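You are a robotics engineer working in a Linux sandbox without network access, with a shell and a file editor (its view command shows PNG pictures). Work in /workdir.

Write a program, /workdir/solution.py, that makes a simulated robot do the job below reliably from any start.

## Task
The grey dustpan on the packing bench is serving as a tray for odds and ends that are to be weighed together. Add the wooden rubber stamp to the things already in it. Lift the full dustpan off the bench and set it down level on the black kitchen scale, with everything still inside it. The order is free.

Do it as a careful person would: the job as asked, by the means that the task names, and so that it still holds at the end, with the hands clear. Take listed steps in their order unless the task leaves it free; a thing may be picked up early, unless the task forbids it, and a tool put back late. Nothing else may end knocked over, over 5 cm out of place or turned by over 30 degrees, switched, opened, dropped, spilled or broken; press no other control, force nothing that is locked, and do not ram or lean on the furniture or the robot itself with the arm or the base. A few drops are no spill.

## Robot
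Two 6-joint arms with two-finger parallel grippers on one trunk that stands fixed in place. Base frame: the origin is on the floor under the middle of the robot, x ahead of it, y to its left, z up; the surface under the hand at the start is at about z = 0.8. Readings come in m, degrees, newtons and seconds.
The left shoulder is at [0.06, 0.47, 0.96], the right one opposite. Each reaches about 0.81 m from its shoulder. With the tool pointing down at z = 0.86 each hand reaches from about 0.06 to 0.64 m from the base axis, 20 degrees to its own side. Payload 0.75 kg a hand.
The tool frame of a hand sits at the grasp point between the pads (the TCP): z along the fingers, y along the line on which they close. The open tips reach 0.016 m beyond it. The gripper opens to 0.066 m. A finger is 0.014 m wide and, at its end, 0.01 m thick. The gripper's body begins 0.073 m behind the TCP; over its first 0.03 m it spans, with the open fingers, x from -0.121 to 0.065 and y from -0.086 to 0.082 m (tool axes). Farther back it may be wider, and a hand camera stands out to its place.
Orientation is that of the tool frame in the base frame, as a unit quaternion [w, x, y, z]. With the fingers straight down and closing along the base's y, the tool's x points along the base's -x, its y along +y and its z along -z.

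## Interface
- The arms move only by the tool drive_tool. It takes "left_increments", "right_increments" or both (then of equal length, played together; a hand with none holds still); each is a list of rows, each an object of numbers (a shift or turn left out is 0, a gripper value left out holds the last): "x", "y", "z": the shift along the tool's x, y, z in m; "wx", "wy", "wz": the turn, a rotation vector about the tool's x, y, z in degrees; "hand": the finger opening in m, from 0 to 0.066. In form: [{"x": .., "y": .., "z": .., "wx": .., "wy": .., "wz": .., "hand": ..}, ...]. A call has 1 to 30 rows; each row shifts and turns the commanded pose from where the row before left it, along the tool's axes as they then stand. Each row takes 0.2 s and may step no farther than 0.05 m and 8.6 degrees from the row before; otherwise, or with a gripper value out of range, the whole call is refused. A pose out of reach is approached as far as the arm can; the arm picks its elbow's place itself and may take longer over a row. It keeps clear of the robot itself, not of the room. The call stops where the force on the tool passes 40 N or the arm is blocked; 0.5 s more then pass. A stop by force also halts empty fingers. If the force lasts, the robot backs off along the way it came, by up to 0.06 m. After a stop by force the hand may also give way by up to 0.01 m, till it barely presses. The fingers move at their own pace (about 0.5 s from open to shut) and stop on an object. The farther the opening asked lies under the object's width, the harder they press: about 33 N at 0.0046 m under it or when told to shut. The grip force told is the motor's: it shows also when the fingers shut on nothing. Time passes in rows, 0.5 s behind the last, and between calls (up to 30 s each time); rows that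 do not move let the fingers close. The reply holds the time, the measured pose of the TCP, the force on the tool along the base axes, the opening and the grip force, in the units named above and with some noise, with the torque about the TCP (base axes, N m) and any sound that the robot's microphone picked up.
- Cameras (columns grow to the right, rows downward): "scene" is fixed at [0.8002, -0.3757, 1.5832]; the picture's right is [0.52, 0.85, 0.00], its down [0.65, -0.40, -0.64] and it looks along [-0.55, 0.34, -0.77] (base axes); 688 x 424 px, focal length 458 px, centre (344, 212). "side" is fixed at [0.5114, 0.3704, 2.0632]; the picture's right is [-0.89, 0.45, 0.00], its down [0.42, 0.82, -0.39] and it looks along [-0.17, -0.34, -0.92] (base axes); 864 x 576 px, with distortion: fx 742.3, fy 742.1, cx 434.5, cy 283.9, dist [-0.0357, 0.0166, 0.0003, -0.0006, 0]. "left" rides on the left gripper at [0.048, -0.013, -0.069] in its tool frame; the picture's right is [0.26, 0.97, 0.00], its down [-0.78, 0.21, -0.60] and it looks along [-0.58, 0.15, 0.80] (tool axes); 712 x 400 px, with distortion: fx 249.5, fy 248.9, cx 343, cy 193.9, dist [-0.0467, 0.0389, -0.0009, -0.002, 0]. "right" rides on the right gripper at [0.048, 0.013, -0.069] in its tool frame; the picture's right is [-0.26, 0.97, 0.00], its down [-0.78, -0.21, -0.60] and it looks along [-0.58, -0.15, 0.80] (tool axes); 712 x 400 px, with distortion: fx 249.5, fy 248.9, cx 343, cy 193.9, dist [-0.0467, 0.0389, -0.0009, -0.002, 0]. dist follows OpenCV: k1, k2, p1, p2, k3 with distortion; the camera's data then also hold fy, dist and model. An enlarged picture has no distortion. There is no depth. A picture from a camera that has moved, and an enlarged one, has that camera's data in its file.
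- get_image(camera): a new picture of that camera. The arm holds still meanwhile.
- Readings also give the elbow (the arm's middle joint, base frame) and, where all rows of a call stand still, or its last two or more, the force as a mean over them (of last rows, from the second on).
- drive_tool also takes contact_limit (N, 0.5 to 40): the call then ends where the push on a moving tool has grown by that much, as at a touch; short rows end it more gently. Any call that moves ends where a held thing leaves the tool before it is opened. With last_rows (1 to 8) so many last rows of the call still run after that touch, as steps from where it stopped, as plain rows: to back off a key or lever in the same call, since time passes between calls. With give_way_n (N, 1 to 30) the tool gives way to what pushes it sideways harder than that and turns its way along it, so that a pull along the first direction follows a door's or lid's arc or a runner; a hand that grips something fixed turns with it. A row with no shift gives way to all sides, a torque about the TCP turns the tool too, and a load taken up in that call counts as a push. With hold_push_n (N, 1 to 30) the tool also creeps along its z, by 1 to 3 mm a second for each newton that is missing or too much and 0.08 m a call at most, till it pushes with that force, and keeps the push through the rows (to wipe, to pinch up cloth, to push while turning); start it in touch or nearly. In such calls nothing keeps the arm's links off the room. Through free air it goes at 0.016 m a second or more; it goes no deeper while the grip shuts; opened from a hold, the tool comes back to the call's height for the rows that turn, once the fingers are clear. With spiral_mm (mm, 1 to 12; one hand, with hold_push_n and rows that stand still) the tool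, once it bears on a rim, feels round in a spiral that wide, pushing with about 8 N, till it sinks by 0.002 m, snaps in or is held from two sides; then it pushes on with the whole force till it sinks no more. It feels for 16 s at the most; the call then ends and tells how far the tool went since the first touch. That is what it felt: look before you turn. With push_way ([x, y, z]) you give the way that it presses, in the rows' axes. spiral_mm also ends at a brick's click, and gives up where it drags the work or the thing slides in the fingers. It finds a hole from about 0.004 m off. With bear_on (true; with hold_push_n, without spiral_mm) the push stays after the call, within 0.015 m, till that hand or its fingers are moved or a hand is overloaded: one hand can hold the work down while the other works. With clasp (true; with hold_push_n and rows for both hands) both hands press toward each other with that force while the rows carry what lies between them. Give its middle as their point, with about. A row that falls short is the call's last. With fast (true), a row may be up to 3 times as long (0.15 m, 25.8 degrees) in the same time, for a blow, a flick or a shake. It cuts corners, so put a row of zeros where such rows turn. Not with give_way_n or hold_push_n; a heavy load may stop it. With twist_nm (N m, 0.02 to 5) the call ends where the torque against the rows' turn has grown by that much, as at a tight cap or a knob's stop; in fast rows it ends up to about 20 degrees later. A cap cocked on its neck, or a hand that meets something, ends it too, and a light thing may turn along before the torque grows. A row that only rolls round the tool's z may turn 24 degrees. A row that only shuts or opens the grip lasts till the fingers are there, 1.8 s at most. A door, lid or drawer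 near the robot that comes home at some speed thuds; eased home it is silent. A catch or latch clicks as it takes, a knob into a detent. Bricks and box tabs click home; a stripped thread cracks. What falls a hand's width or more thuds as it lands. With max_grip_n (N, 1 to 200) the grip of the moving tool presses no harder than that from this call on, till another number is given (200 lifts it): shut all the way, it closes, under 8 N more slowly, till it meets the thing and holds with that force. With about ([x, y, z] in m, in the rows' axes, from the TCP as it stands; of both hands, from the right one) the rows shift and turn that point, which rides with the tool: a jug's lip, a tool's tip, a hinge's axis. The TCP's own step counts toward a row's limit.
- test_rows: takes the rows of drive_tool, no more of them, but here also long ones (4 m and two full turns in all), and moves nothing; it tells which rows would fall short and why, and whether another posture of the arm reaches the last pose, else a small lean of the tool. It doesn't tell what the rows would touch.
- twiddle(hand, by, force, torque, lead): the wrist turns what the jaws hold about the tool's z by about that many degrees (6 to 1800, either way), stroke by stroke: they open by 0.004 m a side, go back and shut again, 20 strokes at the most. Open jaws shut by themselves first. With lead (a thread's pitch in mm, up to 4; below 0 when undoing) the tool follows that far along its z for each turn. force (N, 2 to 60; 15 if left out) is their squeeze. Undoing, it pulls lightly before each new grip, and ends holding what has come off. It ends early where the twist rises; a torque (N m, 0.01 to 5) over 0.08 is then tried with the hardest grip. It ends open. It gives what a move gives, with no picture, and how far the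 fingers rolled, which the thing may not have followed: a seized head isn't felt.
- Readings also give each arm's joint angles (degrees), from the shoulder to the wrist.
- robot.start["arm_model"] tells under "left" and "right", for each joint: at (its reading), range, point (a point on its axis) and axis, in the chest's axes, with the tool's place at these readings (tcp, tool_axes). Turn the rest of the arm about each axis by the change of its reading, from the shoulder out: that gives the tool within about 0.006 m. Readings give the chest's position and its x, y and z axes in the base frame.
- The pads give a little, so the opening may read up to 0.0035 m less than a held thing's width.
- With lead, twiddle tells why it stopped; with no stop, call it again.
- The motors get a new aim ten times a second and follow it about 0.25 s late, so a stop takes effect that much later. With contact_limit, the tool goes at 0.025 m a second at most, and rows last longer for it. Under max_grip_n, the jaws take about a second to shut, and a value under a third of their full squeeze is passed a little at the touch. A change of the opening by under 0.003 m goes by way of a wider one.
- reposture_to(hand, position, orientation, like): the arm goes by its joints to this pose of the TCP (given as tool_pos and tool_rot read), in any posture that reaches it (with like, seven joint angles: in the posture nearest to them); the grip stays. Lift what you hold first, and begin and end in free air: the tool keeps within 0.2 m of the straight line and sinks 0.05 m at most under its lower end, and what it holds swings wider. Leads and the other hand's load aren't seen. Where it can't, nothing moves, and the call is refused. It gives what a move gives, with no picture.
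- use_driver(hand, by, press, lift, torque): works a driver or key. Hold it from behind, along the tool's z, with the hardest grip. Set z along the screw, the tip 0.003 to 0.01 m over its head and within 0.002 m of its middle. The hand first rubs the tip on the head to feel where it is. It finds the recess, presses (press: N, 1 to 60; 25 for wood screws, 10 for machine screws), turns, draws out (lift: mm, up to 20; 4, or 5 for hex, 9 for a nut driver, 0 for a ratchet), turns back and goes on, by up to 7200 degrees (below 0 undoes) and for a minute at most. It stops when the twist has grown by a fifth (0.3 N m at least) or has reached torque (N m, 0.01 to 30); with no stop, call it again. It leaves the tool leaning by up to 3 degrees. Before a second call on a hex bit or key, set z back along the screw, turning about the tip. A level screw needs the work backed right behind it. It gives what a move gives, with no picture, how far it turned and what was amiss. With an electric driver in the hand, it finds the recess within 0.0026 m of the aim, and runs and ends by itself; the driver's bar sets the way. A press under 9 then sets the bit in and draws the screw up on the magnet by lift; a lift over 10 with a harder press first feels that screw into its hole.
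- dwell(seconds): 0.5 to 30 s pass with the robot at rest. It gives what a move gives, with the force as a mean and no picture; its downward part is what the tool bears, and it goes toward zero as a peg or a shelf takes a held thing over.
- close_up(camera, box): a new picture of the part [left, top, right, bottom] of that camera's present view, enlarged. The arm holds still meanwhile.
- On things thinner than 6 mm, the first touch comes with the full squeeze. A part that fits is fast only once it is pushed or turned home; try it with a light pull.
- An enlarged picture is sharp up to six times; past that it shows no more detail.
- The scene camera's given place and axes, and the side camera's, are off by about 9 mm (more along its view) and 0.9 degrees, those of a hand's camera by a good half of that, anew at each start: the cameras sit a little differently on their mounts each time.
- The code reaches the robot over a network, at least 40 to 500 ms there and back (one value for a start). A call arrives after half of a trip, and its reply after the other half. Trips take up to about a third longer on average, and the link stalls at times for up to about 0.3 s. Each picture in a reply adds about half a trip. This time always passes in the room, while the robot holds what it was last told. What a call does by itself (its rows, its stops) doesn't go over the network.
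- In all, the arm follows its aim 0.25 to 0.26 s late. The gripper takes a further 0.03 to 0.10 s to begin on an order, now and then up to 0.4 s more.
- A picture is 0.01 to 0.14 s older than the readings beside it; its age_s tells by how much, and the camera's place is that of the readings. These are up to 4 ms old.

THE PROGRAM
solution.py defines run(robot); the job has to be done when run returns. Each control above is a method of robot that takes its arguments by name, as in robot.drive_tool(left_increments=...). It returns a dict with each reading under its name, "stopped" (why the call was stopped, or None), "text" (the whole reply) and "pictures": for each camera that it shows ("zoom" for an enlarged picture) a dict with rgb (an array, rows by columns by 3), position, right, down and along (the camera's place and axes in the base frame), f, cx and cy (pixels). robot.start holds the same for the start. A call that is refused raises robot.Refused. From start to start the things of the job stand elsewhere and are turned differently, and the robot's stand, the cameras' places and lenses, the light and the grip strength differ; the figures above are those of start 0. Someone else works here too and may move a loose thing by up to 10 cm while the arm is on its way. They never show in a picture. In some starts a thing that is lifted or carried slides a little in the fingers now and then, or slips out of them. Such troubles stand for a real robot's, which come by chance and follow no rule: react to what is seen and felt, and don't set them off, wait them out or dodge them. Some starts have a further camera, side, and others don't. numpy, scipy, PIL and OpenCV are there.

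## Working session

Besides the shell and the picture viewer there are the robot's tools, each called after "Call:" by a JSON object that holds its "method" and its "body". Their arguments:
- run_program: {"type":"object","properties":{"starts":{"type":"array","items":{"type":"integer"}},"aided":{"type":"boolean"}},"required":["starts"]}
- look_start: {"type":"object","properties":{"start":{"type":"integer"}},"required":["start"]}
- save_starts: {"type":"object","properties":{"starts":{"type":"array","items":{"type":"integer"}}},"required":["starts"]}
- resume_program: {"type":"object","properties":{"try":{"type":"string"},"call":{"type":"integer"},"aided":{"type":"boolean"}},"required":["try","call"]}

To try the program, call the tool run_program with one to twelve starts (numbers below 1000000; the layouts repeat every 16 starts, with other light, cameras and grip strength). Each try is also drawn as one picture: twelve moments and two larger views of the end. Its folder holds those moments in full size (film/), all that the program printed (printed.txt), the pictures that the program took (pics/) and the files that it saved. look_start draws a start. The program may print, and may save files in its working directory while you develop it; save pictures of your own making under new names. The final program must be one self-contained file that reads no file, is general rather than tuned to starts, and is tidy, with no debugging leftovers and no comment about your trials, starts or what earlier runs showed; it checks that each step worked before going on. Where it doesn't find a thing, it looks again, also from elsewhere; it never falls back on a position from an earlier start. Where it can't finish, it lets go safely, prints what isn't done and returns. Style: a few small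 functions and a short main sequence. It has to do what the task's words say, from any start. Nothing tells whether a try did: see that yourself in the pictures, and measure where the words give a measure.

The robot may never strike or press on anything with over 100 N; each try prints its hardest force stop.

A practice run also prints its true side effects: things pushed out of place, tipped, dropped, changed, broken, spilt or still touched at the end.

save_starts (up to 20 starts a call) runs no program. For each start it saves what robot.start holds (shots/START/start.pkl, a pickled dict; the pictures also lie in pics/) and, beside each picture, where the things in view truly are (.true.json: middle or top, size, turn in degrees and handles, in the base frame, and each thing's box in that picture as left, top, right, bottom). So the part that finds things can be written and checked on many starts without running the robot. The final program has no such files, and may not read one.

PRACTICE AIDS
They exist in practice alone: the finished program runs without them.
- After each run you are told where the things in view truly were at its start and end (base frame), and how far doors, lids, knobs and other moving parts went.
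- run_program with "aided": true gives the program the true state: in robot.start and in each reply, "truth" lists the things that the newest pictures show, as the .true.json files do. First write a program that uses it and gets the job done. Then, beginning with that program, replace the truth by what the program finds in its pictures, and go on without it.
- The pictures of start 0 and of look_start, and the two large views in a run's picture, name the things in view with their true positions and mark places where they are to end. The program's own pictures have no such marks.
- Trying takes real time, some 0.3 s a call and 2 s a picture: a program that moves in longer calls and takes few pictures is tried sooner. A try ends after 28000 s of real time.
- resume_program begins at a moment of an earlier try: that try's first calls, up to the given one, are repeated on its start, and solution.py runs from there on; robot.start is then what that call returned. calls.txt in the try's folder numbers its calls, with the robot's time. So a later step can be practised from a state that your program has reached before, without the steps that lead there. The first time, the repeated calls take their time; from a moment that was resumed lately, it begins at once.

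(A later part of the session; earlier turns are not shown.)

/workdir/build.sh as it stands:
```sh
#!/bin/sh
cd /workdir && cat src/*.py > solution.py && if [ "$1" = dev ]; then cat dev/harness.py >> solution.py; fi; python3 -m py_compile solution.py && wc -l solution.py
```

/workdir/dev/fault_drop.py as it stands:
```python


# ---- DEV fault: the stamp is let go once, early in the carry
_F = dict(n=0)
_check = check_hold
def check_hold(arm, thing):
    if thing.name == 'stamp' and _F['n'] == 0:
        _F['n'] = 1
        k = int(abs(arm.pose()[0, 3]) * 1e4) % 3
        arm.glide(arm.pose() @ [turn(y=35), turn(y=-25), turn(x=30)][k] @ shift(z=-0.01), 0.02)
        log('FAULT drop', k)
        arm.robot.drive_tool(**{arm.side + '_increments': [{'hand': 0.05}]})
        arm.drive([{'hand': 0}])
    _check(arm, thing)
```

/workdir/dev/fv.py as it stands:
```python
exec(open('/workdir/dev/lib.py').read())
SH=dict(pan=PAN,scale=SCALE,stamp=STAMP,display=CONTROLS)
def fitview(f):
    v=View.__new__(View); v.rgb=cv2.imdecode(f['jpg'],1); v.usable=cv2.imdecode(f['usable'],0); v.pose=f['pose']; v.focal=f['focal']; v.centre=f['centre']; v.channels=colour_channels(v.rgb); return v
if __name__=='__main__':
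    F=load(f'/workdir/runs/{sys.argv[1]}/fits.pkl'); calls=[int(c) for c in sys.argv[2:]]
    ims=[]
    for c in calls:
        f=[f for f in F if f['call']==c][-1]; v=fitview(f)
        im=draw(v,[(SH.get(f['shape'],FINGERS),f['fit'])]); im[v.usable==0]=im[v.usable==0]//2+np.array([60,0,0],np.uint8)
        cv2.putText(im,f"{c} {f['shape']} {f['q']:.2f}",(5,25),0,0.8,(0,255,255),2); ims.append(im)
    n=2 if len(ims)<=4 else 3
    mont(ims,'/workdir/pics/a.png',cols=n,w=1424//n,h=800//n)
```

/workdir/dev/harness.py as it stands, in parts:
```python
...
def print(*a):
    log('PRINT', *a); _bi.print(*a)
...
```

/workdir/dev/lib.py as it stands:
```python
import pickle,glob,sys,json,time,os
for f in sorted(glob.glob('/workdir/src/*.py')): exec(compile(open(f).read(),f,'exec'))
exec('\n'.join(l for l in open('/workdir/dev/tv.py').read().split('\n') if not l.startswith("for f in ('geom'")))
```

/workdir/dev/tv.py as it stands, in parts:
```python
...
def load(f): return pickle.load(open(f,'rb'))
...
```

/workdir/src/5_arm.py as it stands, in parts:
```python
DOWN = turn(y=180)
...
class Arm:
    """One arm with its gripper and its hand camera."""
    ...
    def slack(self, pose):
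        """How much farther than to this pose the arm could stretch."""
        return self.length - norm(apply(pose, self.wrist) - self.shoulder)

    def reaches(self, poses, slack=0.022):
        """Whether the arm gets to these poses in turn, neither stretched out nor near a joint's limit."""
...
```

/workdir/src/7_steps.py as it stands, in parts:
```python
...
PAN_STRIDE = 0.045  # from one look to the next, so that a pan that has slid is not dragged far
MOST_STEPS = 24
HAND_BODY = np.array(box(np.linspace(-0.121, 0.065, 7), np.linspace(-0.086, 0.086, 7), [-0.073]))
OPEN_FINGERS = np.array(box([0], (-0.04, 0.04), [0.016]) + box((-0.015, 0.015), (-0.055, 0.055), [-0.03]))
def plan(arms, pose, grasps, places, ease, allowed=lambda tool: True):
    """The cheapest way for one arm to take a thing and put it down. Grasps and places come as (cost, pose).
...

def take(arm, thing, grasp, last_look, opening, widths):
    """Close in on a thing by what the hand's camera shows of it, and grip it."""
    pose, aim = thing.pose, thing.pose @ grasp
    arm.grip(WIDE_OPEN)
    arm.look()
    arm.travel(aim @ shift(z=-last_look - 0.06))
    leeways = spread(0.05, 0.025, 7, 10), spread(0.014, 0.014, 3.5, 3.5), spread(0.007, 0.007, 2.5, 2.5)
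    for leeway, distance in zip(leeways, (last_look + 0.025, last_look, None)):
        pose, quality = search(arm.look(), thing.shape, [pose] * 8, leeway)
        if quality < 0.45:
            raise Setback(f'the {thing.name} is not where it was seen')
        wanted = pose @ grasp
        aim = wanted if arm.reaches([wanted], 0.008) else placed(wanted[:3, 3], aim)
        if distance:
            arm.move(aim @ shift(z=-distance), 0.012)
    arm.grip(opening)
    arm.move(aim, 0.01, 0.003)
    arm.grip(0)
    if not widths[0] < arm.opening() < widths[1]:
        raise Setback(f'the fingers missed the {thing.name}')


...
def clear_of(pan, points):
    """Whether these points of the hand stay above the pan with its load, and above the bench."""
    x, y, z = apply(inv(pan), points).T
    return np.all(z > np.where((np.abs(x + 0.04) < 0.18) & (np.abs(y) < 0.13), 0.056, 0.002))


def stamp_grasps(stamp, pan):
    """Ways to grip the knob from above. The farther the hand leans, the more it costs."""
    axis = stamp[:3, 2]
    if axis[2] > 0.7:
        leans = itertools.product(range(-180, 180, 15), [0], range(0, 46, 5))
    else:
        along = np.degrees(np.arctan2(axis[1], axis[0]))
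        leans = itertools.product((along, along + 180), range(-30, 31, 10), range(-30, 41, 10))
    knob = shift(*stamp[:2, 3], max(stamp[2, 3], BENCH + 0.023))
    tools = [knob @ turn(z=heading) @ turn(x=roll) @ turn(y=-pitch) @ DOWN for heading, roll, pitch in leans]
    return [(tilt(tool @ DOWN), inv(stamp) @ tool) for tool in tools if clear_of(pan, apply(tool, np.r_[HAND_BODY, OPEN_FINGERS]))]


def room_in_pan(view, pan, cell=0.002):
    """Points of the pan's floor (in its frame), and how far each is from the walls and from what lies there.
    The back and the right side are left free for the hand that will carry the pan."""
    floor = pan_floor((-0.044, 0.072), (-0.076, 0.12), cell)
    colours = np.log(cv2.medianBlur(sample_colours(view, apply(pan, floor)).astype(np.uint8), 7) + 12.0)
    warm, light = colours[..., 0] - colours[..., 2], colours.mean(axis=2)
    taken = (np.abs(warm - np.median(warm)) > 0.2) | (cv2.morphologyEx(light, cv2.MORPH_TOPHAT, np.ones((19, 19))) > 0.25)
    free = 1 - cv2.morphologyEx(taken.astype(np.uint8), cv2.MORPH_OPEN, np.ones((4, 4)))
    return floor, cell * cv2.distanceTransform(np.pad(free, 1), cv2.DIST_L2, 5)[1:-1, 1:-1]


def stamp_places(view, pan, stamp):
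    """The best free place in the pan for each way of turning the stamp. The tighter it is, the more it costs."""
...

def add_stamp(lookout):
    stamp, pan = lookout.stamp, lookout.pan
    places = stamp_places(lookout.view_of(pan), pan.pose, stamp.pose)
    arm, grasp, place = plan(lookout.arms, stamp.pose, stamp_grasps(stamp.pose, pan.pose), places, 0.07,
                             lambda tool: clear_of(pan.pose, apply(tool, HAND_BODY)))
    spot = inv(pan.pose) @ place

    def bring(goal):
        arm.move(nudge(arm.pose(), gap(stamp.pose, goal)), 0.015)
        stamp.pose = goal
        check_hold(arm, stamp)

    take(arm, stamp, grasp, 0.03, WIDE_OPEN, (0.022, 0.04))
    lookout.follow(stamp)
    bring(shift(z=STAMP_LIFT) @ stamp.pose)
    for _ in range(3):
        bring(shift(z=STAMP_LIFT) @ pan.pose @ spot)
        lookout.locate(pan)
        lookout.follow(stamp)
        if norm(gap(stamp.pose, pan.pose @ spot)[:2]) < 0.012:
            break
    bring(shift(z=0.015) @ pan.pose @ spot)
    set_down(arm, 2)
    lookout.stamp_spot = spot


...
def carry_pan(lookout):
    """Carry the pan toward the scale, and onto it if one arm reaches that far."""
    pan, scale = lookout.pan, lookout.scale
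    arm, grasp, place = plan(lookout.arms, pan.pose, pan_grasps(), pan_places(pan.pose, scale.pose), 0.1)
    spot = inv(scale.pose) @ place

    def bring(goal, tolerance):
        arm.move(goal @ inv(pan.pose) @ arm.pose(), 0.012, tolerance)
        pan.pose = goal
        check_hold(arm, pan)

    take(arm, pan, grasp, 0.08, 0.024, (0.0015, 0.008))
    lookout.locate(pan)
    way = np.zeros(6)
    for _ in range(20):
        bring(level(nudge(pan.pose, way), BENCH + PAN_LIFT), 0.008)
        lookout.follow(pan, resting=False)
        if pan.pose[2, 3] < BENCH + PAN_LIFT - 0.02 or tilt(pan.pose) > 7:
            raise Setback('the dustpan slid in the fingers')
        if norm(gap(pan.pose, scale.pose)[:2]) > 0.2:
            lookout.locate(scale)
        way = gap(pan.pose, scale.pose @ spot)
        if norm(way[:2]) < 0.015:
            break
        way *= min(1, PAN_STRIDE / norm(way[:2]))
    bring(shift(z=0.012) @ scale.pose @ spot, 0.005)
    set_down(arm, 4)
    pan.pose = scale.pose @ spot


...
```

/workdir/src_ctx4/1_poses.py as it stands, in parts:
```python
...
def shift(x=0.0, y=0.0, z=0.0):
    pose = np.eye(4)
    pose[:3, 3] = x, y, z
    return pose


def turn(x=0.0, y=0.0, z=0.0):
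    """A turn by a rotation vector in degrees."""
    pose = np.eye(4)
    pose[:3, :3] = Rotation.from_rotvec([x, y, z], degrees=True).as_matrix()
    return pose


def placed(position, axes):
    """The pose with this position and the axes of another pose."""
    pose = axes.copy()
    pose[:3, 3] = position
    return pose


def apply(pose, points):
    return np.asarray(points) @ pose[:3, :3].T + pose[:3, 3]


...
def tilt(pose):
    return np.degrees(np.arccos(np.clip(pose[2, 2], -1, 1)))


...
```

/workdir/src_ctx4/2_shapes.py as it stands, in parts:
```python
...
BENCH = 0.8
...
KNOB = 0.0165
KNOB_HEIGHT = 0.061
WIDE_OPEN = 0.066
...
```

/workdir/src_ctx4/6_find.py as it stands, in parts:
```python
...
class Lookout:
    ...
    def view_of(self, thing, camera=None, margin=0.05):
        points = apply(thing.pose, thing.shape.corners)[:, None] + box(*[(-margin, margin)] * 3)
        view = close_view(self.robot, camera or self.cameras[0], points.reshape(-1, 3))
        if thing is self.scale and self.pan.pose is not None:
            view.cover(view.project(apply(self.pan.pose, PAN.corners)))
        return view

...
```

```bash
cd /workdir && python3 - <<'E'
p='src/7_steps.py'; s=open(p).read()
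old=s[s.index("def stamp_grasps"):s.index("def room_in_pan")]
new='''def stamp_grasps(stamp, pan):
    """Ways to grip the knob from above. It costs to lean the hand, and to close it askew of a stamp that has fallen over."""
    knob = shift(*stamp[:2, 3], max(stamp[2, 3], BENCH + 0.023))
    grasps = []
    for heading, pitch in itertools.product(range(-180, 180, 15), range(0, 51, 5)):
        tool = knob @ turn(z=heading) @ turn(y=-pitch) @ DOWN
        askew = abs(tool[:3, 1] @ stamp[:3, 2])
        if askew < 0.7 and clear_of(pan, apply(tool, np.r_[HAND_BODY, OPEN_FINGERS])):
            grasps.append((pitch + 200 * askew ** 2, inv(stamp) @ tool))
    return grasps


'''
s=s.replace(old,new)
s=s.replace('''def add_stamp(lookout):
    stamp, pan = lookout.stamp, lookout.pan
    places = stamp_places(lookout.view_of(pan), pan.pose, stamp.pose)
''','''def stamp_halts(pan, scale, stamp):
    """Places on the bench between the pan and the scale, at a high cost, for the other arm to take over."""
    x, y = (pan[:2, 3] + scale[:2, 3]) / 2
    return [(1000, placed([x - 0.05, y, stamp[2, 3]], turn(z=angle) @ stamp)) for angle in range(-180, 180, 30)]


def add_stamp(lookout):
    """Carry the stamp toward the pan, and into it if one arm reaches that far."""
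    stamp, pan = lookout.stamp, lookout.pan
    places = stamp_places(lookout.view_of(pan), pan.pose, stamp.pose) + stamp_halts(pan.pose, lookout.scale.pose, stamp.pose)
''')
s=s.replace("aim = wanted if arm.reaches([wanted], 0.008) else placed(wanted[:3, 3], aim)","aim = wanted if flat and arm.reaches([wanted], 0.008) else placed(wanted[:3, 3], aim)")
s=s.replace('''def take(arm, thing, grasp, last_look, opening, widths):
    """Close in on a thing by what the hand's camera shows of it, and grip it."""''','''def take(arm, thing, grasp, last_look, opening, widths, flat):
    """Close in on a thing by what the hand's camera shows of it, and grip it. On a flat part the fingers are set square."""''')
s=s.replace("take(arm, stamp, grasp, 0.03, WIDE_OPEN, (0.022, 0.04))","take(arm, stamp, grasp, last_look=0.03, opening=WIDE_OPEN, widths=(0.022, 0.04), flat=False)")
s=s.replace("take(arm, pan, grasp, 0.08, 0.024, (0.0015, 0.008))","take(arm, pan, grasp, last_look=0.08, opening=0.024, widths=(0.0015, 0.008), flat=True)")
open(p,'w').write(s)
E
cat > dev/t21.py <<'E'
exec(open('/workdir/dev/lib.py').read())
class R: start=load('/workdir/shots/0/start.pkl')
arms=[Arm(R,'right'),Arm(R,'left')]
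cases=[((0.45,0.087),(0.609,-0.145),13),((0.45,0.137),(0.548,0.023),-121),((0.45,0.187),(0.566,-0.027),-99),((0.45,0.187),(0.512,-0.045),30),((0.4,0.137),(0.557,-0.032),-159),((0.45,0.187),(0.5,-0.08),'up'),((0.45,0.187),(0.55,0.0),'up')]
for (px,py),(x,y),kind in cases:
  for k in ((0,) if kind=='up' else (0,45,90,135)):
    pan=shift(px,py,BENCH); sc=pan@shift(-0.025,-0.437)
    stamp=shift(x,y,BENCH+KNOB_HEIGHT) if kind=='up' else shift(x,y,BENCH+KNOB)@turn(z=kind+k)@turn(x=90)
    places=[(0.02*abs(a),placed(apply(pan,[-0.012,-0.025,stamp[2,3]-BENCH+0.004]),turn(z=a)@stamp)) for a in range(-180,180,15)]+stamp_halts(pan,sc,stamp)
    t=time.time()
    try:
        arm,g,pl=plan(arms,stamp,stamp_grasps(stamp,pan),places,0.07,lambda tool: clear_of(pan, apply(tool, HAND_BODY)))
        print(px,py,x,y,kind,k,arm.side,'lean %.0f askew %.2f slack %.3f %.3f'%(tilt(stamp@g@DOWN),abs(g[2,1]),arm.slack(stamp@g),arm.slack(pl@g)),pl[:2,3].round(2),'%.1fs'%(time.time()-t))
    except Setback: print(px,py,x,y,kind,k,'none','%.1fs'%(time.time()-t))
E
python3 dev/t21.py
```

```text
0.45 0.087 0.609 -0.145 13 0 right lean 30 askew 0.68 slack 0.051 0.051 [0.44 0.06] 0.8s
0.45 0.087 0.609 -0.145 13 45 right lean 30 askew 0.53 slack 0.050 0.051 [0.44 0.06] 0.8s
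0.45 0.087 0.609 -0.145 13 90 right lean 30 askew 0.03 slack 0.062 0.051 [0.44 0.06] 0.8s
0.45 0.087 0.609 -0.145 13 135 right lean 30 askew 0.03 slack 0.051 0.051 [0.44 0.06] 0.8s
0.45 0.137 0.548 0.023 -121 0 none 0.0s
0.45 0.137 0.548 0.023 -121 45 none 0.0s
0.45 0.137 0.548 0.023 -121 90 none 0.0s
0.45 0.137 0.548 0.023 -121 135 none 0.0s
0.45 0.187 0.566 -0.027 -99 0 right lean 50 askew 0.41 slack 0.066 0.168 [ 0.39 -0.03] 1.7s
0.45 0.187 0.566 -0.027 -99 45 right lean 45 askew 0.10 slack 0.071 0.129 [ 0.39 -0.03] 1.8s
0.45 0.187 0.566 -0.027 -99 90 right lean 50 askew 0.36 slack 0.076 0.134 [ 0.39 -0.03] 1.5s
0.45 0.187 0.566 -0.027 -99 135 none 2.5s
0.45 0.187 0.512 -0.045 30 0 right lean 45 askew 0.50 slack 0.072 0.129 [ 0.39 -0.03] 1.6s
0.45 0.187 0.512 -0.045 30 45 right lean 40 askew 0.26 slack 0.071 0.124 [ 0.39 -0.03] 1.4s
0.45 0.187 0.512 -0.045 30 90 right lean 30 askew 0.00 slack 0.081 0.110 [ 0.39 -0.03] 1.4s
0.45 0.187 0.512 -0.045 30 135 right lean 35 askew 0.00 slack 0.079 0.142 [ 0.39 -0.03] 1.4s
0.4 0.137 0.557 -0.032 -159 0 right lean 50 askew 0.59 slack 0.064 0.233 [ 0.34 -0.08] 1.8s
0.4 0.137 0.557 -0.032 -159 45 none 2.2s
0.4 0.137 0.557 -0.032 -159 90 right lean 30 askew 0.16 slack 0.040 0.036 [0.39 0.11] 0.4s
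0.4 0.137 0.557 -0.032 -159 135 right lean 30 askew 0.10 slack 0.036 0.036 [0.39 0.11] 0.5s
0.45 0.187 0.5 -0.08 up 0 left lean 50 askew 0.00 slack 0.052 0.268 [0.44 0.16] 1.7s
0.45 0.187 0.55 0.0 up 0 left lean 50 askew 0.00 slack 0.079 0.268 [0.44 0.16] 1.9s
```

```bash
cd /workdir && python3 - <<'E'
p='src/7_steps.py'; s=open(p).read()
s=s.replace("range(0, 51, 5)","range(0, 46, 5)")
s=s.replace("""    return np.all(z > np.where((np.abs(x + 0.04) < 0.18) & (np.abs(y) < 0.13), 0.056, 0.002))
""","""    height = np.interp(x, (-0.22, -0.21, 0.045, 0.06, 0.12), (0, 0.054, 0.054, 0.018, 0)) * (np.abs(y) < 0.13)
    return np.all(z > height + 0.002)
""")
open(p,'w').write(s)
p='dev/fault_drop.py'; s=open(p).read()
s=s.replace("[turn(y=35), turn(y=-25), turn(x=30)][k]","[turn(y=15), turn(y=-15), turn(x=12)][k]")
open(p,'w').write(s)
E
python3 dev/t21.py; ./build.sh dev && cat dev/fault_drop.py >> solution.py && sed -i 's/^MOST_STEPS = 24/MOST_STEPS = 9/' solution.py
```

```text
0.45 0.087 0.609 -0.145 13 0 right lean 30 askew 0.68 slack 0.051 0.051 [0.44 0.06] 0.8s
0.45 0.087 0.609 -0.145 13 45 right lean 30 askew 0.53 slack 0.050 0.051 [0.44 0.06] 0.9s
0.45 0.087 0.609 -0.145 13 90 right lean 30 askew 0.03 slack 0.062 0.051 [0.44 0.06] 0.9s
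0.45 0.087 0.609 -0.145 13 135 right lean 30 askew 0.03 slack 0.051 0.051 [0.44 0.06] 0.8s
0.45 0.137 0.548 0.023 -121 0 none 1.5s
0.45 0.137 0.548 0.023 -121 45 none 1.0s
0.45 0.137 0.548 0.023 -121 90 none 0.0s
0.45 0.137 0.548 0.023 -121 135 none 0.6s
0.45 0.187 0.566 -0.027 -99 0 right lean 45 askew 0.63 slack 0.071 0.129 [ 0.39 -0.03] 2.0s
0.45 0.187 0.566 -0.027 -99 45 right lean 45 askew 0.10 slack 0.071 0.129 [ 0.39 -0.03] 2.0s
0.45 0.187 0.566 -0.027 -99 90 right lean 45 askew 0.36 slack 0.065 0.129 [ 0.39 -0.03] 2.4s
0.45 0.187 0.566 -0.027 -99 135 left lean 45 askew 0.16 slack 0.038 0.035 [ 0.39 -0.03] 2.3s
0.45 0.187 0.512 -0.045 30 0 left lean 45 askew 0.00 slack 0.058 0.071 [ 0.39 -0.03] 1.8s
0.45 0.187 0.512 -0.045 30 45 right lean 40 askew 0.26 slack 0.071 0.124 [ 0.39 -0.03] 1.4s
0.45 0.187 0.512 -0.045 30 90 right lean 30 askew 0.00 slack 0.081 0.110 [ 0.39 -0.03] 1.6s
0.45 0.187 0.512 -0.045 30 135 right lean 35 askew 0.00 slack 0.079 0.142 [ 0.39 -0.03] 1.5s
0.4 0.137 0.557 -0.032 -159 0 right lean 45 askew 0.59 slack 0.055 0.226 [ 0.34 -0.08] 2.5s
0.4 0.137 0.557 -0.032 -159 45 left lean 45 askew 0.10 slack 0.034 0.038 [ 0.34 -0.08] 2.4s
0.4 0.137 0.557 -0.032 -159 90 right lean 30 askew 0.16 slack 0.040 0.036 [0.39 0.11] 1.0s
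0.4 0.137 0.557 -0.032 -159 135 right lean 30 askew 0.10 slack 0.036 0.036 [0.39 0.11] 0.9s
0.45 0.187 0.5 -0.08 up 0 left lean 45 askew 0.00 slack 0.040 0.255 [0.44 0.16] 1.7s
0.45 0.187 0.55 0.0 up 0 left lean 45 askew 0.00 slack 0.066 0.255 [0.44 0.16] 1.9s
1019 solution.py
```

Call:
{"method": "run_program", "body": {"starts": [130,131,132,133,134,135,136,137], "aided": true}}

```text
start 130: the program ran to its end; ended at 1017 s after 358 calls; force stops 0; side effects: stamp was dropped, not set down; picture: runs/018_start130/film.png
truly, at the start (base frame, m): rubber stamp middle [0.421, -0.145, 0.839], turned -156.0 degrees; dustpan top [0.45, 0.087, 0.805], turned 0.0 degrees; dustpan middle [0.412, 0.087, 0.832], turned 0.0 degrees; kitchen scale pan top [0.425, -0.332, 0.824], turned 0.0 degrees; empty tape core middle [0.45, 0.147, 0.828], turned -90.0 degrees; marker pen middle [0.475, 0.037, 0.813], turned -90.0 degrees; kitchen scale middle [0.425, -0.35, 0.812], turned 0.0 degrees; fragile label middle [0.598, -0.097, 0.801], turned -90.0 degrees; label backing sheet middle [0.635, -0.15, 0.8], turned -90.0 degrees; this way up label middle [0.598, -0.203, 0.801], turned -90.0 degrees; heavy label middle [0.671, -0.097, 0.801], turned -90.0 degrees; sponge middle [0.62, 0.29, 0.816]; kitchen scale tare button middle [0.503, -0.456, 0.825], slid to -0.0 (shut 0.0, open 0.002); spare tape roll middle [0.755, 0.06, 0.824], turned -90.0 degrees
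truly, at the end (base frame, m): rubber stamp middle [0.211, -0.022, 0.061], turned -133.0 degrees; dustpan top [0.45, 0.087, 0.805], turned 0.0 degrees; dustpan middle [0.412, 0.087, 0.832], turned 0.0 degrees; kitchen scale pan top [0.425, -0.332, 0.824], turned 0.0 degrees; kitchen scale middle [0.425, -0.35, 0.812], turned 0.0 degrees; kitchen scale tare button middle [0.503, -0.456, 0.825], slid to -0.0 (shut 0.0, open 0.002)
truly, parts that move: kitchen scale tare button slides from 0 (shut) to 2 (open) mm: -0 at the start, -0 to -0 on the way, -0 at the end; top desk pedestal drawer slides from 0 (shut) to 455 (open) mm: 0 at the start, 0 to 0 on the way, 0 at the end; spray bottle trigger turns from 0 (shut) to 20 (open) degrees: -0 at the start, -0 to -0 on the way, -0 at the end
Looking again, since the stamp slipped out of the fingers.
Looking again, since the stamp is nowhere to be seen.
Looking again, since the stamp is nowhere to be seen.
Looking again, since the stamp is nowhere to be seen.
Looking again, since the stamp is nowhere to be seen.
Looking again, since the stamp is nowhere to be seen.
Looking again, since the stamp is nowhere to be seen.
Looking again, since the stamp is nowhere to be seen.
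Looking again, since the stamp is nowhere to be seen.
Looking again, since the stamp is nowhere to be seen.
Not done: the stamp is not in the dustpan, nor the dustpan weighed with it.

start 131: the program ran to its end; ended at 438 s after 241 calls; force stops 0; side effects: none; picture: runs/018_start131/film.png
truly, at the start (base frame, m): rubber stamp middle [0.468, -0.102, 0.839], turned 81.0 degrees; dustpan top [0.45, 0.137, 0.805], turned 0.0 degrees; dustpan middle [0.412, 0.137, 0.832], turned 0.0 degrees; kitchen scale pan top [0.425, -0.282, 0.824], turned 0.0 degrees; kitchen scale middle [0.425, -0.3, 0.812], turned 0.0 degrees; marker pen middle [0.475, 0.087, 0.813], turned -90.0 degrees; empty tape core middle [0.45, 0.198, 0.828], turned -90.0 degrees; kitchen scale tare button middle [0.503, -0.406, 0.825], slid to -0.0 (shut 0.0, open 0.002); this way up label middle [0.598, -0.153, 0.801], turned -90.0 degrees; packing slip middle [0.61, -0.312, 0.8]; fragile label middle [0.598, -0.047, 0.801], turned -90.0 degrees; label backing sheet middle [0.635, -0.1, 0.8], turned -90.0 degrees; checked label middle [0.671, -0.153, 0.801], turned -90.0 degrees; heavy label middle [0.671, -0.047, 0.801], turned -90.0 degrees; packing slip middle [0.61, -0.475, 0.8]; sponge middle [0.62, 0.34, 0.816]
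truly, at the end (base frame, m): rubber stamp middle [0.424, -0.289, 0.85], turned -67.0 degrees; dustpan top [0.426, -0.255, 0.829], turned 1.0 degrees; dustpan middle [0.388, -0.255, 0.856], turned 1.0 degrees; kitchen scale pan top [0.425, -0.282, 0.824], turned 0.0 degrees; kitchen scale middle [0.425, -0.3, 0.812], turned 0.0 degrees; marker pen middle [0.464, -0.302, 0.838], turned -87.0 degrees; kitchen scale tare button middle [0.503, -0.406, 0.825], slid to -0.0 (shut 0.0, open 0.002); empty tape core middle [0.427, -0.198, 0.852], turned -85.0 degrees
truly, parts that move: kitchen scale tare button slides from 0 (shut) to 2 (open) mm: -0 at the start, -0 to -0 on the way, -0 at the end; top desk pedestal drawer slides from 0 (shut) to 455 (open) mm: 0 at the start, 0 to 0 on the way, 0 at the end
Looking again, since the stamp slipped out of the fingers.
Looking again, since the left arm was stopped: stopped in row 1 (left hand): the held thing left the tool; the commanded pose is now the measured one.
Looking again, since the right arm was stopped: stopped in row 2 (right hand): the held thing left the tool; the commanded pose is now the measured one.
Looking again, since the dustpan slid in the fingers.
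Done: the dustpan is on the scale, with the stamp and its other things in it.

start 132: the program ran to its end; ended at 1011 s after 320 calls; force stops 0; side effects: stamp on the floor; stamp was dropped, not set down; picture: runs/018_start132/film.png
truly, at the start (base frame, m): rubber stamp middle [0.442, 0.011, 0.839], turned -22.0 degrees; dustpan top [0.45, 0.187, 0.805], turned 0.0 degrees; dustpan middle [0.412, 0.187, 0.832], turned 0.0 degrees; kitchen scale pan top [0.425, -0.232, 0.824], turned 0.0 degrees; kitchen scale middle [0.425, -0.25, 0.812], turned 0.0 degrees; empty tape core middle [0.45, 0.248, 0.828], turned -90.0 degrees; marker pen middle [0.475, 0.137, 0.813], turned -90.0 degrees; this way up label middle [0.598, -0.103, 0.801], turned -90.0 degrees; kitchen scale tare button middle [0.503, -0.356, 0.825], slid to -0.0 (shut 0.0, open 0.002); fragile label middle [0.598, 0.003, 0.801], turned -90.0 degrees; label backing sheet middle [0.635, -0.05, 0.8], turned -90.0 degrees; packing slip middle [0.61, -0.262, 0.8]; checked label middle [0.671, -0.103, 0.801], turned -90.0 degrees; heavy label middle [0.671, 0.003, 0.801], turned -90.0 degrees
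truly, at the end (base frame, m): rubber stamp middle [0.251, 0.166, 0.016], turned 107.0 degrees; dustpan top [0.45, 0.187, 0.805], turned 0.0 degrees; dustpan middle [0.412, 0.187, 0.832], turned 0.0 degrees; kitchen scale pan top [0.425, -0.232, 0.824], turned 0.0 degrees; kitchen scale tare button middle [0.503, -0.356, 0.825], slid to -0.0 (shut 0.0, open 0.002); kitchen scale middle [0.425, -0.25, 0.812], turned 0.0 degrees; empty tape core middle [0.45, 0.248, 0.828], turned -90.0 degrees
truly, parts that move: kitchen scale tare button slides from 0 (shut) to 2 (open) mm: -0 at the start, -0 to -0 on the way, -0 at the end; top desk pedestal drawer slides from 0 (shut) to 455 (open) mm: 0 at the start, 0 to 0 on the way, 0 at the end; spray bottle trigger turns from 0 (shut) to 20 (open) degrees: -0 at the start, -0 to -0 on the way, -0 at the end
Looking again, since the stamp slipped out of the fingers.
Looking again, since the stamp is nowhere to be seen.
Looking again, since the stamp is nowhere to be seen.
Looking again, since no arm reaches both the thing and its place.
Looking again, since the stamp is nowhere to be seen.
Looking again, since the stamp is not where it was seen.
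Looking again, since the stamp is nowhere to be seen.
Looking again, since the stamp is nowhere to be seen.
Looking again, since the stamp is nowhere to be seen.
Looking again, since the stamp is nowhere to be seen.
Not done: the stamp is not in the dustpan, nor the dustpan weighed with it.

start 133: the program ran to its end; ended at 368 s after 164 calls; force stops 0; side effects: none; picture: runs/018_start133/film.png
truly, at the start (base frame, m): rubber stamp middle [0.454, 0.021, 0.839], turned -11.0 degrees; dustpan top [0.45, 0.187, 0.805], turned 0.0 degrees; dustpan middle [0.412, 0.187, 0.832], turned 0.0 degrees; kitchen scale pan top [0.425, -0.232, 0.824], turned 0.0 degrees; kitchen scale middle [0.425, -0.25, 0.812], turned 0.0 degrees; empty tape core middle [0.45, 0.248, 0.828], turned -90.0 degrees; marker pen middle [0.475, 0.137, 0.813], turned -90.0 degrees; kitchen scale tare button middle [0.503, -0.356, 0.825], slid to -0.0 (shut 0.0, open 0.002); this way up label middle [0.598, -0.103, 0.801], turned -90.0 degrees; fragile label middle [0.598, 0.003, 0.801], turned -90.0 degrees; packing slip middle [0.61, -0.262, 0.8]; label backing sheet middle [0.635, -0.05, 0.8], turned -90.0 degrees; checked label middle [0.671, -0.103, 0.801], turned -90.0 degrees
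truly, at the end (base frame, m): rubber stamp middle [0.43, -0.238, 0.847], turned -30.0 degrees; dustpan top [0.432, -0.206, 0.829], turned 1.0 degrees; dustpan middle [0.394, -0.207, 0.856], turned 1.0 degrees; kitchen scale pan top [0.425, -0.232, 0.824], turned 0.0 degrees; kitchen scale tare button middle [0.503, -0.356, 0.825], slid to -0.0 (shut 0.0, open 0.002); kitchen scale middle [0.425, -0.25, 0.812], turned 0.0 degrees; marker pen middle [0.474, -0.256, 0.838], turned -91.0 degrees
truly, parts that move: kitchen scale tare button slides from 0 (shut) to 2 (open) mm: -0 at the start, -0 to -0 on the way, -0 at the end; top desk pedestal drawer slides from 0 (shut) to 455 (open) mm: 0 at the start, 0 to 0 on the way, 0 at the end
Looking again, since the stamp slipped out of the fingers.
Done: the dustpan is on the scale, with the stamp and its other things in it.

start 134: the program ran to its end; ended at 302 s after 130 calls; force stops 1, the hardest at 40 N; side effects: none; picture: runs/018_start134/film.png
truly, at the start (base frame, m): rubber stamp middle [0.396, -0.109, 0.839], turned -75.0 degrees; dustpan top [0.4, 0.137, 0.805], turned 0.0 degrees; dustpan middle [0.362, 0.137, 0.832], turned 0.0 degrees; kitchen scale pan top [0.375, -0.282, 0.824], turned 0.0 degrees; kitchen scale middle [0.375, -0.3, 0.812], turned 0.0 degrees; empty tape core middle [0.4, 0.198, 0.828], turned -90.0 degrees; marker pen middle [0.425, 0.087, 0.813], turned -90.0 degrees; this way up label middle [0.548, -0.153, 0.801], turned -90.0 degrees; kitchen scale tare button middle [0.453, -0.406, 0.825], slid to -0.0 (shut 0.0, open 0.002); fragile label middle [0.548, -0.047, 0.801], turned -90.0 degrees; label backing sheet middle [0.585, -0.1, 0.8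], turned -90.0 degrees; packing slip middle [0.56, -0.312, 0.8]; checked label middle [0.621, -0.153, 0.801], turned -90.0 degrees; heavy label middle [0.621, -0.047, 0.801], turned -90.0 degrees
truly, at the end (base frame, m): rubber stamp middle [0.439, -0.277, 0.844], turned -4.0 degrees; dustpan top [0.376, -0.253, 0.829], turned 0.0 degrees; dustpan middle [0.338, -0.253, 0.856], turned 0.0 degrees; kitchen scale pan top [0.375, -0.282, 0.824], turned 0.0 degrees; marker pen middle [0.378, -0.303, 0.836], turned -70.0 degrees; kitchen scale tare button middle [0.453, -0.406, 0.825], slid to -0.0 (shut 0.0, open 0.002); kitchen scale middle [0.375, -0.3, 0.812], turned 0.0 degrees; empty tape core middle [0.374, -0.192, 0.852], turned -90.0 degrees
truly, parts that move: kitchen scale tare button slides from 0 (shut) to 2 (open) mm: -0 at the start, -0 to -0 on the way, -0 at the end; top desk pedestal drawer slides from 0 (shut) to 455 (open) mm: 0 at the start, 0 to 0 on the way, 0 at the end
Looking again, since the stamp slipped out of the fingers.
Looking again, since the right arm was stopped: stopped in row 2 (right hand): the force on the tool passed its limit at 40 N (the readings are from after the stop); the commanded pose is now the measured one.
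Done: the dustpan is on the scale, with the stamp and its other things in it.

start 135: the program ran to its end; ended at 465 s after 148 calls; force stops 0; side effects: none; picture: runs/018_start135/film.png
truly, at the start (base frame, m): rubber stamp middle [0.437, -0.103, 0.839], turned 53.0 degrees; dustpan top [0.4, 0.137, 0.805], turned 0.0 degrees; dustpan middle [0.362, 0.137, 0.832], turned 0.0 degrees; kitchen scale pan top [0.375, -0.282, 0.824], turned 0.0 degrees; empty tape core middle [0.4, 0.197, 0.828], turned -90.0 degrees; marker pen middle [0.425, 0.087, 0.813], turned -90.0 degrees; kitchen scale middle [0.375, -0.3, 0.812], turned 0.0 degrees; fragile label middle [0.548, -0.047, 0.801], turned -90.0 degrees; this way up label middle [0.548, -0.153, 0.801], turned -90.0 degrees; kitchen scale tare button middle [0.453, -0.406, 0.825], slid to -0.0 (shut 0.0, open 0.002); sponge middle [0.57, 0.34, 0.816]; label backing sheet middle [0.585, -0.1, 0.8], turned -90.0 degrees; heavy label middle [0.621, -0.047, 0.801], turned -90.0 degrees; packing slip middle [0.56, -0.312, 0.8]; checked label middle [0.621, -0.153, 0.801], turned -90.0 degrees; spare tape roll middle [0.705, 0.11, 0.824], turned -90.0 degrees
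truly, at the end (base frame, m): rubber stamp middle [0.414, -0.026, 0.825], turned -127.0 degrees; dustpan top [0.378, -0.013, 0.805], turned 0.0 degrees; dustpan middle [0.34, -0.013, 0.832], turned 0.0 degrees; kitchen scale pan top [0.375, -0.282, 0.824], turned 0.0 degrees; kitchen scale tare button middle [0.453, -0.406, 0.825], slid to -0.0 (shut 0.0, open 0.002); kitchen scale middle [0.375, -0.3, 0.812], turned 0.0 degrees
truly, parts that move: kitchen scale tare button slides from 0 (shut) to 2 (open) mm: -0 at the start, -0 to -0 on the way, -0 at the end
Looking again, since the stamp slipped out of the fingers.
Looking again, since no arm reaches both the thing and its place.
Looking again, since no arm reaches both the thing and its place.
Looking again, since no arm reaches both the thing and its place.
Looking again, since no arm reaches both the thing and its place.
Looking again, since no arm reaches both the thing and its place.
Looking again, since no arm reaches both the thing and its place.
Not done: the stamp is not in the dustpan, nor the dustpan weighed with it.

start 136: the program ran to its end; ended at 752 s after 275 calls; force stops 0; side effects: none; picture: runs/018_start136/film.png
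truly, at the start (base frame, m): rubber stamp middle [0.476, -0.095, 0.839], turned -12.0 degrees; dustpan top [0.4, 0.137, 0.805], turned 0.0 degrees; dustpan middle [0.362, 0.137, 0.832], turned 0.0 degrees; kitchen scale pan top [0.375, -0.282, 0.824], turned 0.0 degrees; marker pen middle [0.425, 0.087, 0.813], turned -90.0 degrees; empty tape core middle [0.4, 0.197, 0.828], turned -90.0 degrees; kitchen scale middle [0.375, -0.3, 0.812], turned 0.0 degrees; this way up label middle [0.548, -0.153, 0.801], turned -90.0 degrees; kitchen scale tare button middle [0.453, -0.406, 0.825], slid to -0.0 (shut 0.0, open 0.002); fragile label middle [0.548, -0.047, 0.801], turned -90.0 degrees; label backing sheet middle [0.585, -0.1, 0.8], turned -90.0 degrees; packing slip middle [0.56, -0.312, 0.8]; checked label middle [0.621, -0.153, 0.801], turned -90.0 degrees; heavy label middle [0.621, -0.047, 0.801], turned -90.0 degrees
truly, at the end (base frame, m): rubber stamp middle [0.43, -0.288, 0.847], turned -161.0 degrees; dustpan top [0.377, -0.254, 0.829], turned 0.0 degrees; dustpan middle [0.339, -0.254, 0.856], turned 0.0 degrees; kitchen scale pan top [0.375, -0.282, 0.824], turned 0.0 degrees; marker pen middle [0.39, -0.304, 0.836], turned -89.0 degrees; kitchen scale tare button middle [0.453, -0.406, 0.825], slid to -0.0 (shut 0.0, open 0.002); kitchen scale middle [0.375, -0.3, 0.812], turned 0.0 degrees; empty tape core middle [0.38, -0.195, 0.852], turned -91.0 degrees
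truly, parts that move: kitchen scale tare button slides from 0 (shut) to 2 (open) mm: -0 at the start, -0 to -0 on the way, -0 at the end; top desk pedestal drawer slides from 0 (shut) to 455 (open) mm: 0 at the start, 0 to 0 on the way, 0 at the end
Looking again, since the stamp slipped out of the fingers.
Looking again, since the stamp is not where it was seen.
Done: the dustpan is on the scale, with the stamp and its other things in it.

start 137: the program ran to its end; ended at 348 s after 163 calls; force stops 0; side effects: none; picture: runs/018_start137/film.png
truly, at the start (base frame, m): rubber stamp middle [0.459, -0.071, 0.839], turned -13.0 degrees; dustpan top [0.45, 0.137, 0.805], turned 0.0 degrees; dustpan middle [0.412, 0.137, 0.832], turned 0.0 degrees; kitchen scale pan top [0.425, -0.282, 0.824], turned 0.0 degrees; empty tape core middle [0.45, 0.198, 0.828], turned -90.0 degrees; marker pen middle [0.475, 0.087, 0.813], turned -90.0 degrees; kitchen scale middle [0.425, -0.3, 0.812], turned 0.0 degrees; this way up label middle [0.598, -0.153, 0.801], turned -90.0 degrees; fragile label middle [0.598, -0.047, 0.801], turned -90.0 degrees; kitchen scale tare button middle [0.503, -0.406, 0.825], slid to -0.0 (shut 0.0, open 0.002); label backing sheet middle [0.635, -0.1, 0.8], turned -90.0 degrees; packing slip middle [0.61, -0.312, 0.8]; checked label middle [0.671, -0.153, 0.801], turned -90.0 degrees; sponge middle [0.62, 0.34, 0.816]; heavy label middle [0.671, -0.047, 0.801], turned -90.0 degrees
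truly, at the end (base frame, m): rubber stamp middle [0.418, -0.291, 0.85], turned -100.0 degrees; dustpan top [0.427, -0.265, 0.829], turned 0.0 degrees; dustpan middle [0.389, -0.265, 0.856], turned 0.0 degrees; kitchen scale pan top [0.425, -0.282, 0.824], turned 0.0 degrees; kitchen scale middle [0.425, -0.3, 0.812], turned 0.0 degrees; kitchen scale tare button middle [0.503, -0.406, 0.825], slid to -0.0 (shut 0.0, open 0.002); marker pen middle [0.485, -0.32, 0.838], turned -115.0 degrees; empty tape core middle [0.427, -0.202, 0.852], turned -89.0 degrees
truly, parts that move: kitchen scale tare button slides from 0 (shut) to 2 (open) mm: -0 at the start, -0 to -0 on the way, -0 at the end; top desk pedestal drawer slides from 0 (shut) to 455 (open) mm: 0 at the start, 0 to 0 on the way, 0 at the end
Looking again, since the stamp slipped out of the fingers.
Done: the dustpan is on the scale, with the stamp and its other things in it.
```

```bash
cd /workdir && python3 dev/sm.py 018 q; f(){ grep -v "fit other" runs/$1/log.txt | grep -E "plan|FAULT|PRINT|STOPPED|grip 0 |touch|fit stamp" | sed -E 's/ +/ /g; s/ z\[[^]]*\]//; s/ [0-9.]+s TRUE/ T/' | cut -c1-170; }; f 018_start135 | sed -n 8,60p
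```

```text
018_start130 [358 1017.2 R pan0.81 scale0.83 stamp0.31 stampH0.00 side tilt 0
018_start131 [241 434.4] RRLLRRR pan0.53 scale0.83 stamp0.45 stampH0.62 panH0.64  tilt 3
018_start132 [320 1011.0 LR pan0.74 scale0.83 stamp0.31 stampH0.27 side tilt 0
018_start133 [164 349.3] LLLR pan0.68 scale0.80 stamp0.28 stampH0.64 panH0.66 side tilt 2
018_start134 [130 296.1] RRR pan0.59 scale0.85 stamp0.05 stampH0.66 panH0.60 side tilt 1 ('61', 50) its 61 MOVED stamp@43:[ 53  55 -25] stamp@46:[13 13  0]
018_start135 [148 248.6] RLL pan0.68 scale0.76 stamp0.27 stampH0.60 panH0.72  tilt 3
018_start136 [275 751.0] RRRLLR pan0.66 scale0.81 stamp0.29 stampH0.18 panH0.61 side tilt 3 its 50 69 81
018_start137 [163 325.7] RRLR pan0.68 scale0.80 stamp0.38 stampH0.63 panH0.67 side tilt 1 its 104
[ 23 65.5] fit stamp scene q=0.55 (409 -94 859 | -3.1 0.4 54.5) d[ 2 -2 4 -1 -1 1] T yaw 53.0 tilt 0 h[0.438, -0.103, 0.861]
[ 23 65.5] fit stamp scene q=0.55 (408 -93 857 | -2.6 0.5 54.3) d[1 0 1 0 0 1] T yaw 53.0 tilt 0 h[0.438, -0.103, 0.861]
[ 26 71.7] FAULT drop 1
[ 28 74.2] PRINT Looking again, since the stamp slipped out of the fingers.
[ 34 80.8] fit stamp scene q=0.67 (504 -15 823 | 68.0 69.0 73.8) T yaw -86.0 tilt 89 h[0.529, -0.016, 0.816]
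[ 35 80.8] fit stamp scene q=0.69 (504 -11 819 | 66.7 72.3 73.1) d[ 4 -8 7 2 0 2] T yaw -86.0 tilt 89 h[0.529, -0.016, 0.816]
[ 35 80.8] fit stamp scene q=0.68 (502 -5 813 | 65.8 73.4 71.7) d[ 2 -2 2 0 0 2] T yaw -86.0 tilt 89 h[0.529, -0.016, 0.816]
[ 36 80.8] plan left tool (503 -9 823 | -7.9 -29.3 -29.3) -> (416 107 827 | -27.4 -21.0 -102.3) place (416 107 820 | 89.0 15.5 15.5) 0.9s
[ 41 109.1] fit stamp left q=0.60 (535 -17 812 | 63.4 74.3 73.6) d[32 -8 -4 -2 -1 2] T yaw -86.0 tilt 89 h[0.529, -0.016, 0.816]
[ 43 113.8] fit stamp left q=0.68 (531 -16 815 | 64.5 74.0 74.3) d[-4 1 2 1 0 0] T yaw -86.0 tilt 89 h[0.529, -0.016, 0.816]
[ 45 117.8] fit stamp left q=0.62 (530 -15 816 | 64.5 74.3 73.6) d[-1 1 1 -1 0 0] T yaw -86.0 tilt 89 h[0.529, -0.016, 0.816]
[ 48 124.4] left grip 0 moved=[ 1. -1.4 0. -0.3 -0. 0.1] w=0.0317 g=32.1 F=[5.1, -7.3, 3.7]
[ 49 124.4] fit stamp scene q=0.38 (504 -12 818 | 65.7 73.9 71.8) d[ 3 -8 7 0 1 0] T yaw -86.0 tilt 89 h[0.53, -0.017, 0.816]
[ 49 124.4] fit stamp scene q=0.37 (502 -7 812 | 65.5 73.7 71.4) d[ 0 -3 1 0 0 0] T yaw -86.0 tilt 89 h[0.53, -0.017, 0.816]
[ 55 136.2] fit stamp scene q=0.34 (379 121 871 | 90.0 4.3 5.0) d[-35 7 -16 2 0 -14] T yaw -162.0 tilt 92 h[0.443, 0.1, 0.894]
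[ 55 136.2] fit stamp scene q=0.27 (404 96 886 | 87.1 15.6 15.9) d[-10 -18 -1 0 0 0] T yaw -162.0 tilt 92 h[0.443, 0.1, 0.894]
[ 59 146.8] after touch TRUE yaw -162.0 tilt 93 h[0.442, 0.101, 0.833]
[ 59 146.8] left touch moved=[ 0.5 -0.8 -3.6 -0.3 0.1 0.2] w=0.0316 g=31.6 F=[-3.4, 2.1, 6.1] 
[ 66 156.2] fit stamp scene q=0.29 (416 137 811 | 86.6 9.3 9.7) d[ 3 23 -4 -1 -1 -8] T yaw -131.0 tilt 102 h[0.45, 0.112, 0.822]
[ 66 156.2] fit stamp scene q=0.28 (418 132 815 | 87.1 15.6 15.6) d[ 4 18 0 0 0 0] T yaw -131.0 tilt 102 h[0.45, 0.112, 0.822]
[ 67 156.2] fit stamp scene q=0.57 (416 137 813 | 23.0 108.2 -20.7) T yaw -131.0 tilt 102 h[0.45, 0.112, 0.822]
[ 68 156.2] fit stamp scene q=0.51 (419 131 817 | 22.3 107.6 -21.9) d[ 4 -9 6 0 6 0] T yaw -131.0 tilt 102 h[0.45, 0.112, 0.822]
[ 68 156.2] fit stamp scene q=0.43 (416 138 811 | 24.7 101.9 -22.0) d[ 1 -2 0 0 0 -2] T yaw -131.0 tilt 102 h[0.45, 0.112, 0.822]
[ 68 156.2] plan left tool (286 190 825 | -11.7 -11.8 -88.7) -> (265 38 825 | -11.7 -11.8 -89.1) place (346 -2 800 | 0.0 0.0 0.3) 0.0s
[ 80 193.7] left grip 0 moved=[ 0.6 -1. -0.2 -0.5 -0.4 -0.5] w=0.0029 g=32.1 F=[5.5, -3.1, 10.7]
[102 234.7] after touch TRUE top[0.378, -0.013, 0.805] yaw 0.0 tilt 0 h[0.221, -0.012, 0.849]
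[104 239.7] after touch TRUE top[0.378, -0.013, 0.805] yaw 0.0 tilt 0 h[0.221, -0.012, 0.849]
[104 239.7] left touch moved=[ 1.9 -1.2 -12.4 -0.4 -0.4 0. ] w=0.0029 g=31.9 F=[0.6, 0.2, 6.0] 
[111 248.6] fit stamp scene q=0.48 (401 -25 815 | 27.2 103.4 -22.9) d[ 7 -5 4 1 2 -4] T yaw -127.0 tilt 106 h[0.432, -0.037, 0.819]
[111 248.6] fit stamp scene q=0.47 (400 -22 811 | 26.9 101.7 -23.2) d[ 5 -2 0 0 0 -4] T yaw -127.0 tilt 106 h[0.432, -0.037, 0.819]
[112 248.6] fit stamp scene q=0.59 (402 -27 819 | 17.8 112.3 -19.7) T yaw -127.0 tilt 106 h[0.432, -0.037, 0.819]
[113 248.6] fit stamp scene q=0.48 (401 -25 814 | 26.7 103.8 -22.8) d[ 3 -5 3 1 2 -8] T yaw -127.0 tilt 106 h[0.432, -0.037, 0.819]
[113 248.6] fit stamp scene q=0.48 (400 -22 811 | 25.7 102.3 -22.4) d[ 2 -2 0 0 1 -7] T yaw -127.0 tilt 106 h[0.432, -0.037, 0.819]
[113 248.6] fit stamp scene q=0.57 (619 -21 821 | -77.5 83.3 66.4) T yaw -127.0 tilt 106 h[0.432, -0.037, 0.819]
[114 248.6] fit stamp scene q=0.56 (619 -17 815 | -77.7 84.0 66.7) d[ 1 -5 4 2 6 0] T yaw -127.0 tilt 106 h[0.432, -0.037, 0.819]
[114 248.6] fit stamp scene q=0.41 (619 -15 811 | -81.1 82.3 59.8) d[ 0 -4 1 0 1 -1] T yaw -127.0 tilt 106 h[0.432, -0.037, 0.819]
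[115 248.6] PRINT Looking again, since no arm reaches both the thing and its place.
[118 248.6] fit stamp scene q=0.59 (406 -35 827 | 19.5 111.1 -20.2) T yaw -127.0 tilt 106 h[0.432, -0.037, 0.819]
[119 248.6] fit stamp scene q=0.48 (401 -25 815 | 26.9 103.8 -22.9) d[ 3 -6 4 1 2 -7] T yaw -127.0 tilt 106 h[0.432, -0.037, 0.819]
[119 248.6] fit stamp scene q=0.48 (400 -22 811 | 25.8 102.2 -22.5) d[ 2 -2 0 0 1 -6] T yaw -127.0 tilt 106 h[0.432, -0.037, 0.819]
[119 248.6] fit stamp scene q=0.57 (619 -21 821 | -77.3 83.1 66.4) T yaw -127.0 tilt 106 h[0.432, -0.037, 0.819]
[120 248.6] fit stamp scene q=0.56 (619 -16 814 | -77.7 84.0 66.8) d[ 1 -4 3 2 6 0] T yaw -127.0 tilt 106 h[0.432, -0.037, 0.819]
[120 248.6] fit stamp scene q=0.41 (619 -15 811 | -81.0 82.3 59.7) d[ 0 -4 1 0 0 -1] T yaw -127.0 tilt 106 h[0.432, -0.037, 0.819]
[121 248.6] PRINT Looking again, since no arm reaches both the thing and its place.
[124 248.6] fit stamp scene q=0.73 (617 -12 796 | -87.7 92.5 58.6) T yaw -127.0 tilt 106 h[0.432, -0.037, 0.819]
[125 248.6] fit stamp scene q=0.56 (619 -18 816 | -78.1 84.1 66.6) d[0 8 5 2 6 0] T yaw -127.0 tilt 106 h[0.432, -0.037, 0.819]
[125 248.6] fit stamp scene q=0.41 (619 -16 812 | -81.0 82.3 59.8) d[ 0 10 1 0 0 -1] T yaw -127.0 tilt 106 h[0.432, -0.037, 0.819]
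[126 248.6] PRINT Looking again, since no arm reaches both the thing and its place.
[129 248.6] fit stamp scene q=0.60 (403 -30 822 | 20.8 110.5 -20.9) T yaw -127.0 tilt 106 h[0.432, -0.037, 0.819]
[130 248.6] fit stamp scene q=0.48 (401 -24 814 | 26.9 103.7 -22.9) d[ 3 -4 3 1 2 -6] T yaw -127.0 tilt 106 h[0.432, -0.037, 0.819]
[130 248.6] fit stamp scene q=0.47 (400 -22 811 | 26.9 101.7 -23.3) d[ 2 -2 0 0 0 -6] T yaw -127.0 tilt 106 h[0.432, -0.037, 0.819]
[130 248.6] fit stamp scene q=0.58 (619 -21 821 | -77.3 82.9 66.4) T yaw -127.0 tilt 106 h[0.432, -0.037, 0.819]
[131 248.6] fit stamp scene q=0.55 (619 -18 816 | -77.9 84.1 66.7) d[ 1 -6 5 2 6 0] T yaw -127.0 tilt 106 h[0.432, -0.037, 0.819]
```

```bash
cd /workdir && cat dev/t19.py; python3 dev/t19.py 018_start135:113 018_start135:114 018_start135:111 018_start135:55 018_start135:66 018_start135:68 018_start135:49 018_start135:35
```

```text
exec(open('/workdir/dev/fv.py').read().split("if __name__")[0])
ims=[]
for a in sys.argv[1:]:
    r,c=a.split(':'); F=[f for f in load(f'/workdir/runs/{r}/fits.pkl') if f['call']==int(c) and f['shape']=='stamp']; f=max(F,key=lambda f:f['q']); v=fitview(f)
    im=draw(v,[(STAMP,f['fit'])]); cx,cy=v.project(f['fit'][:3,3]).astype(int); R=int(v.focal[0]*0.1/norm(f['fit'][:3,3]-v.pose[:3,3]))
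    im=cv2.copyMakeBorder(im,R,R,R,R,0)[max(cy,0):cy+2*R,max(cx,0):cx+2*R]; im=cv2.resize(im,(300,300))
    cv2.putText(im,f"{a[4:]} {f['q']:.2f}",(5,20),0,0.6,(0,255,255),2); ims.append(im)
mont(ims,'/workdir/pics/a.png',cols=4,w=300,h=300)
```

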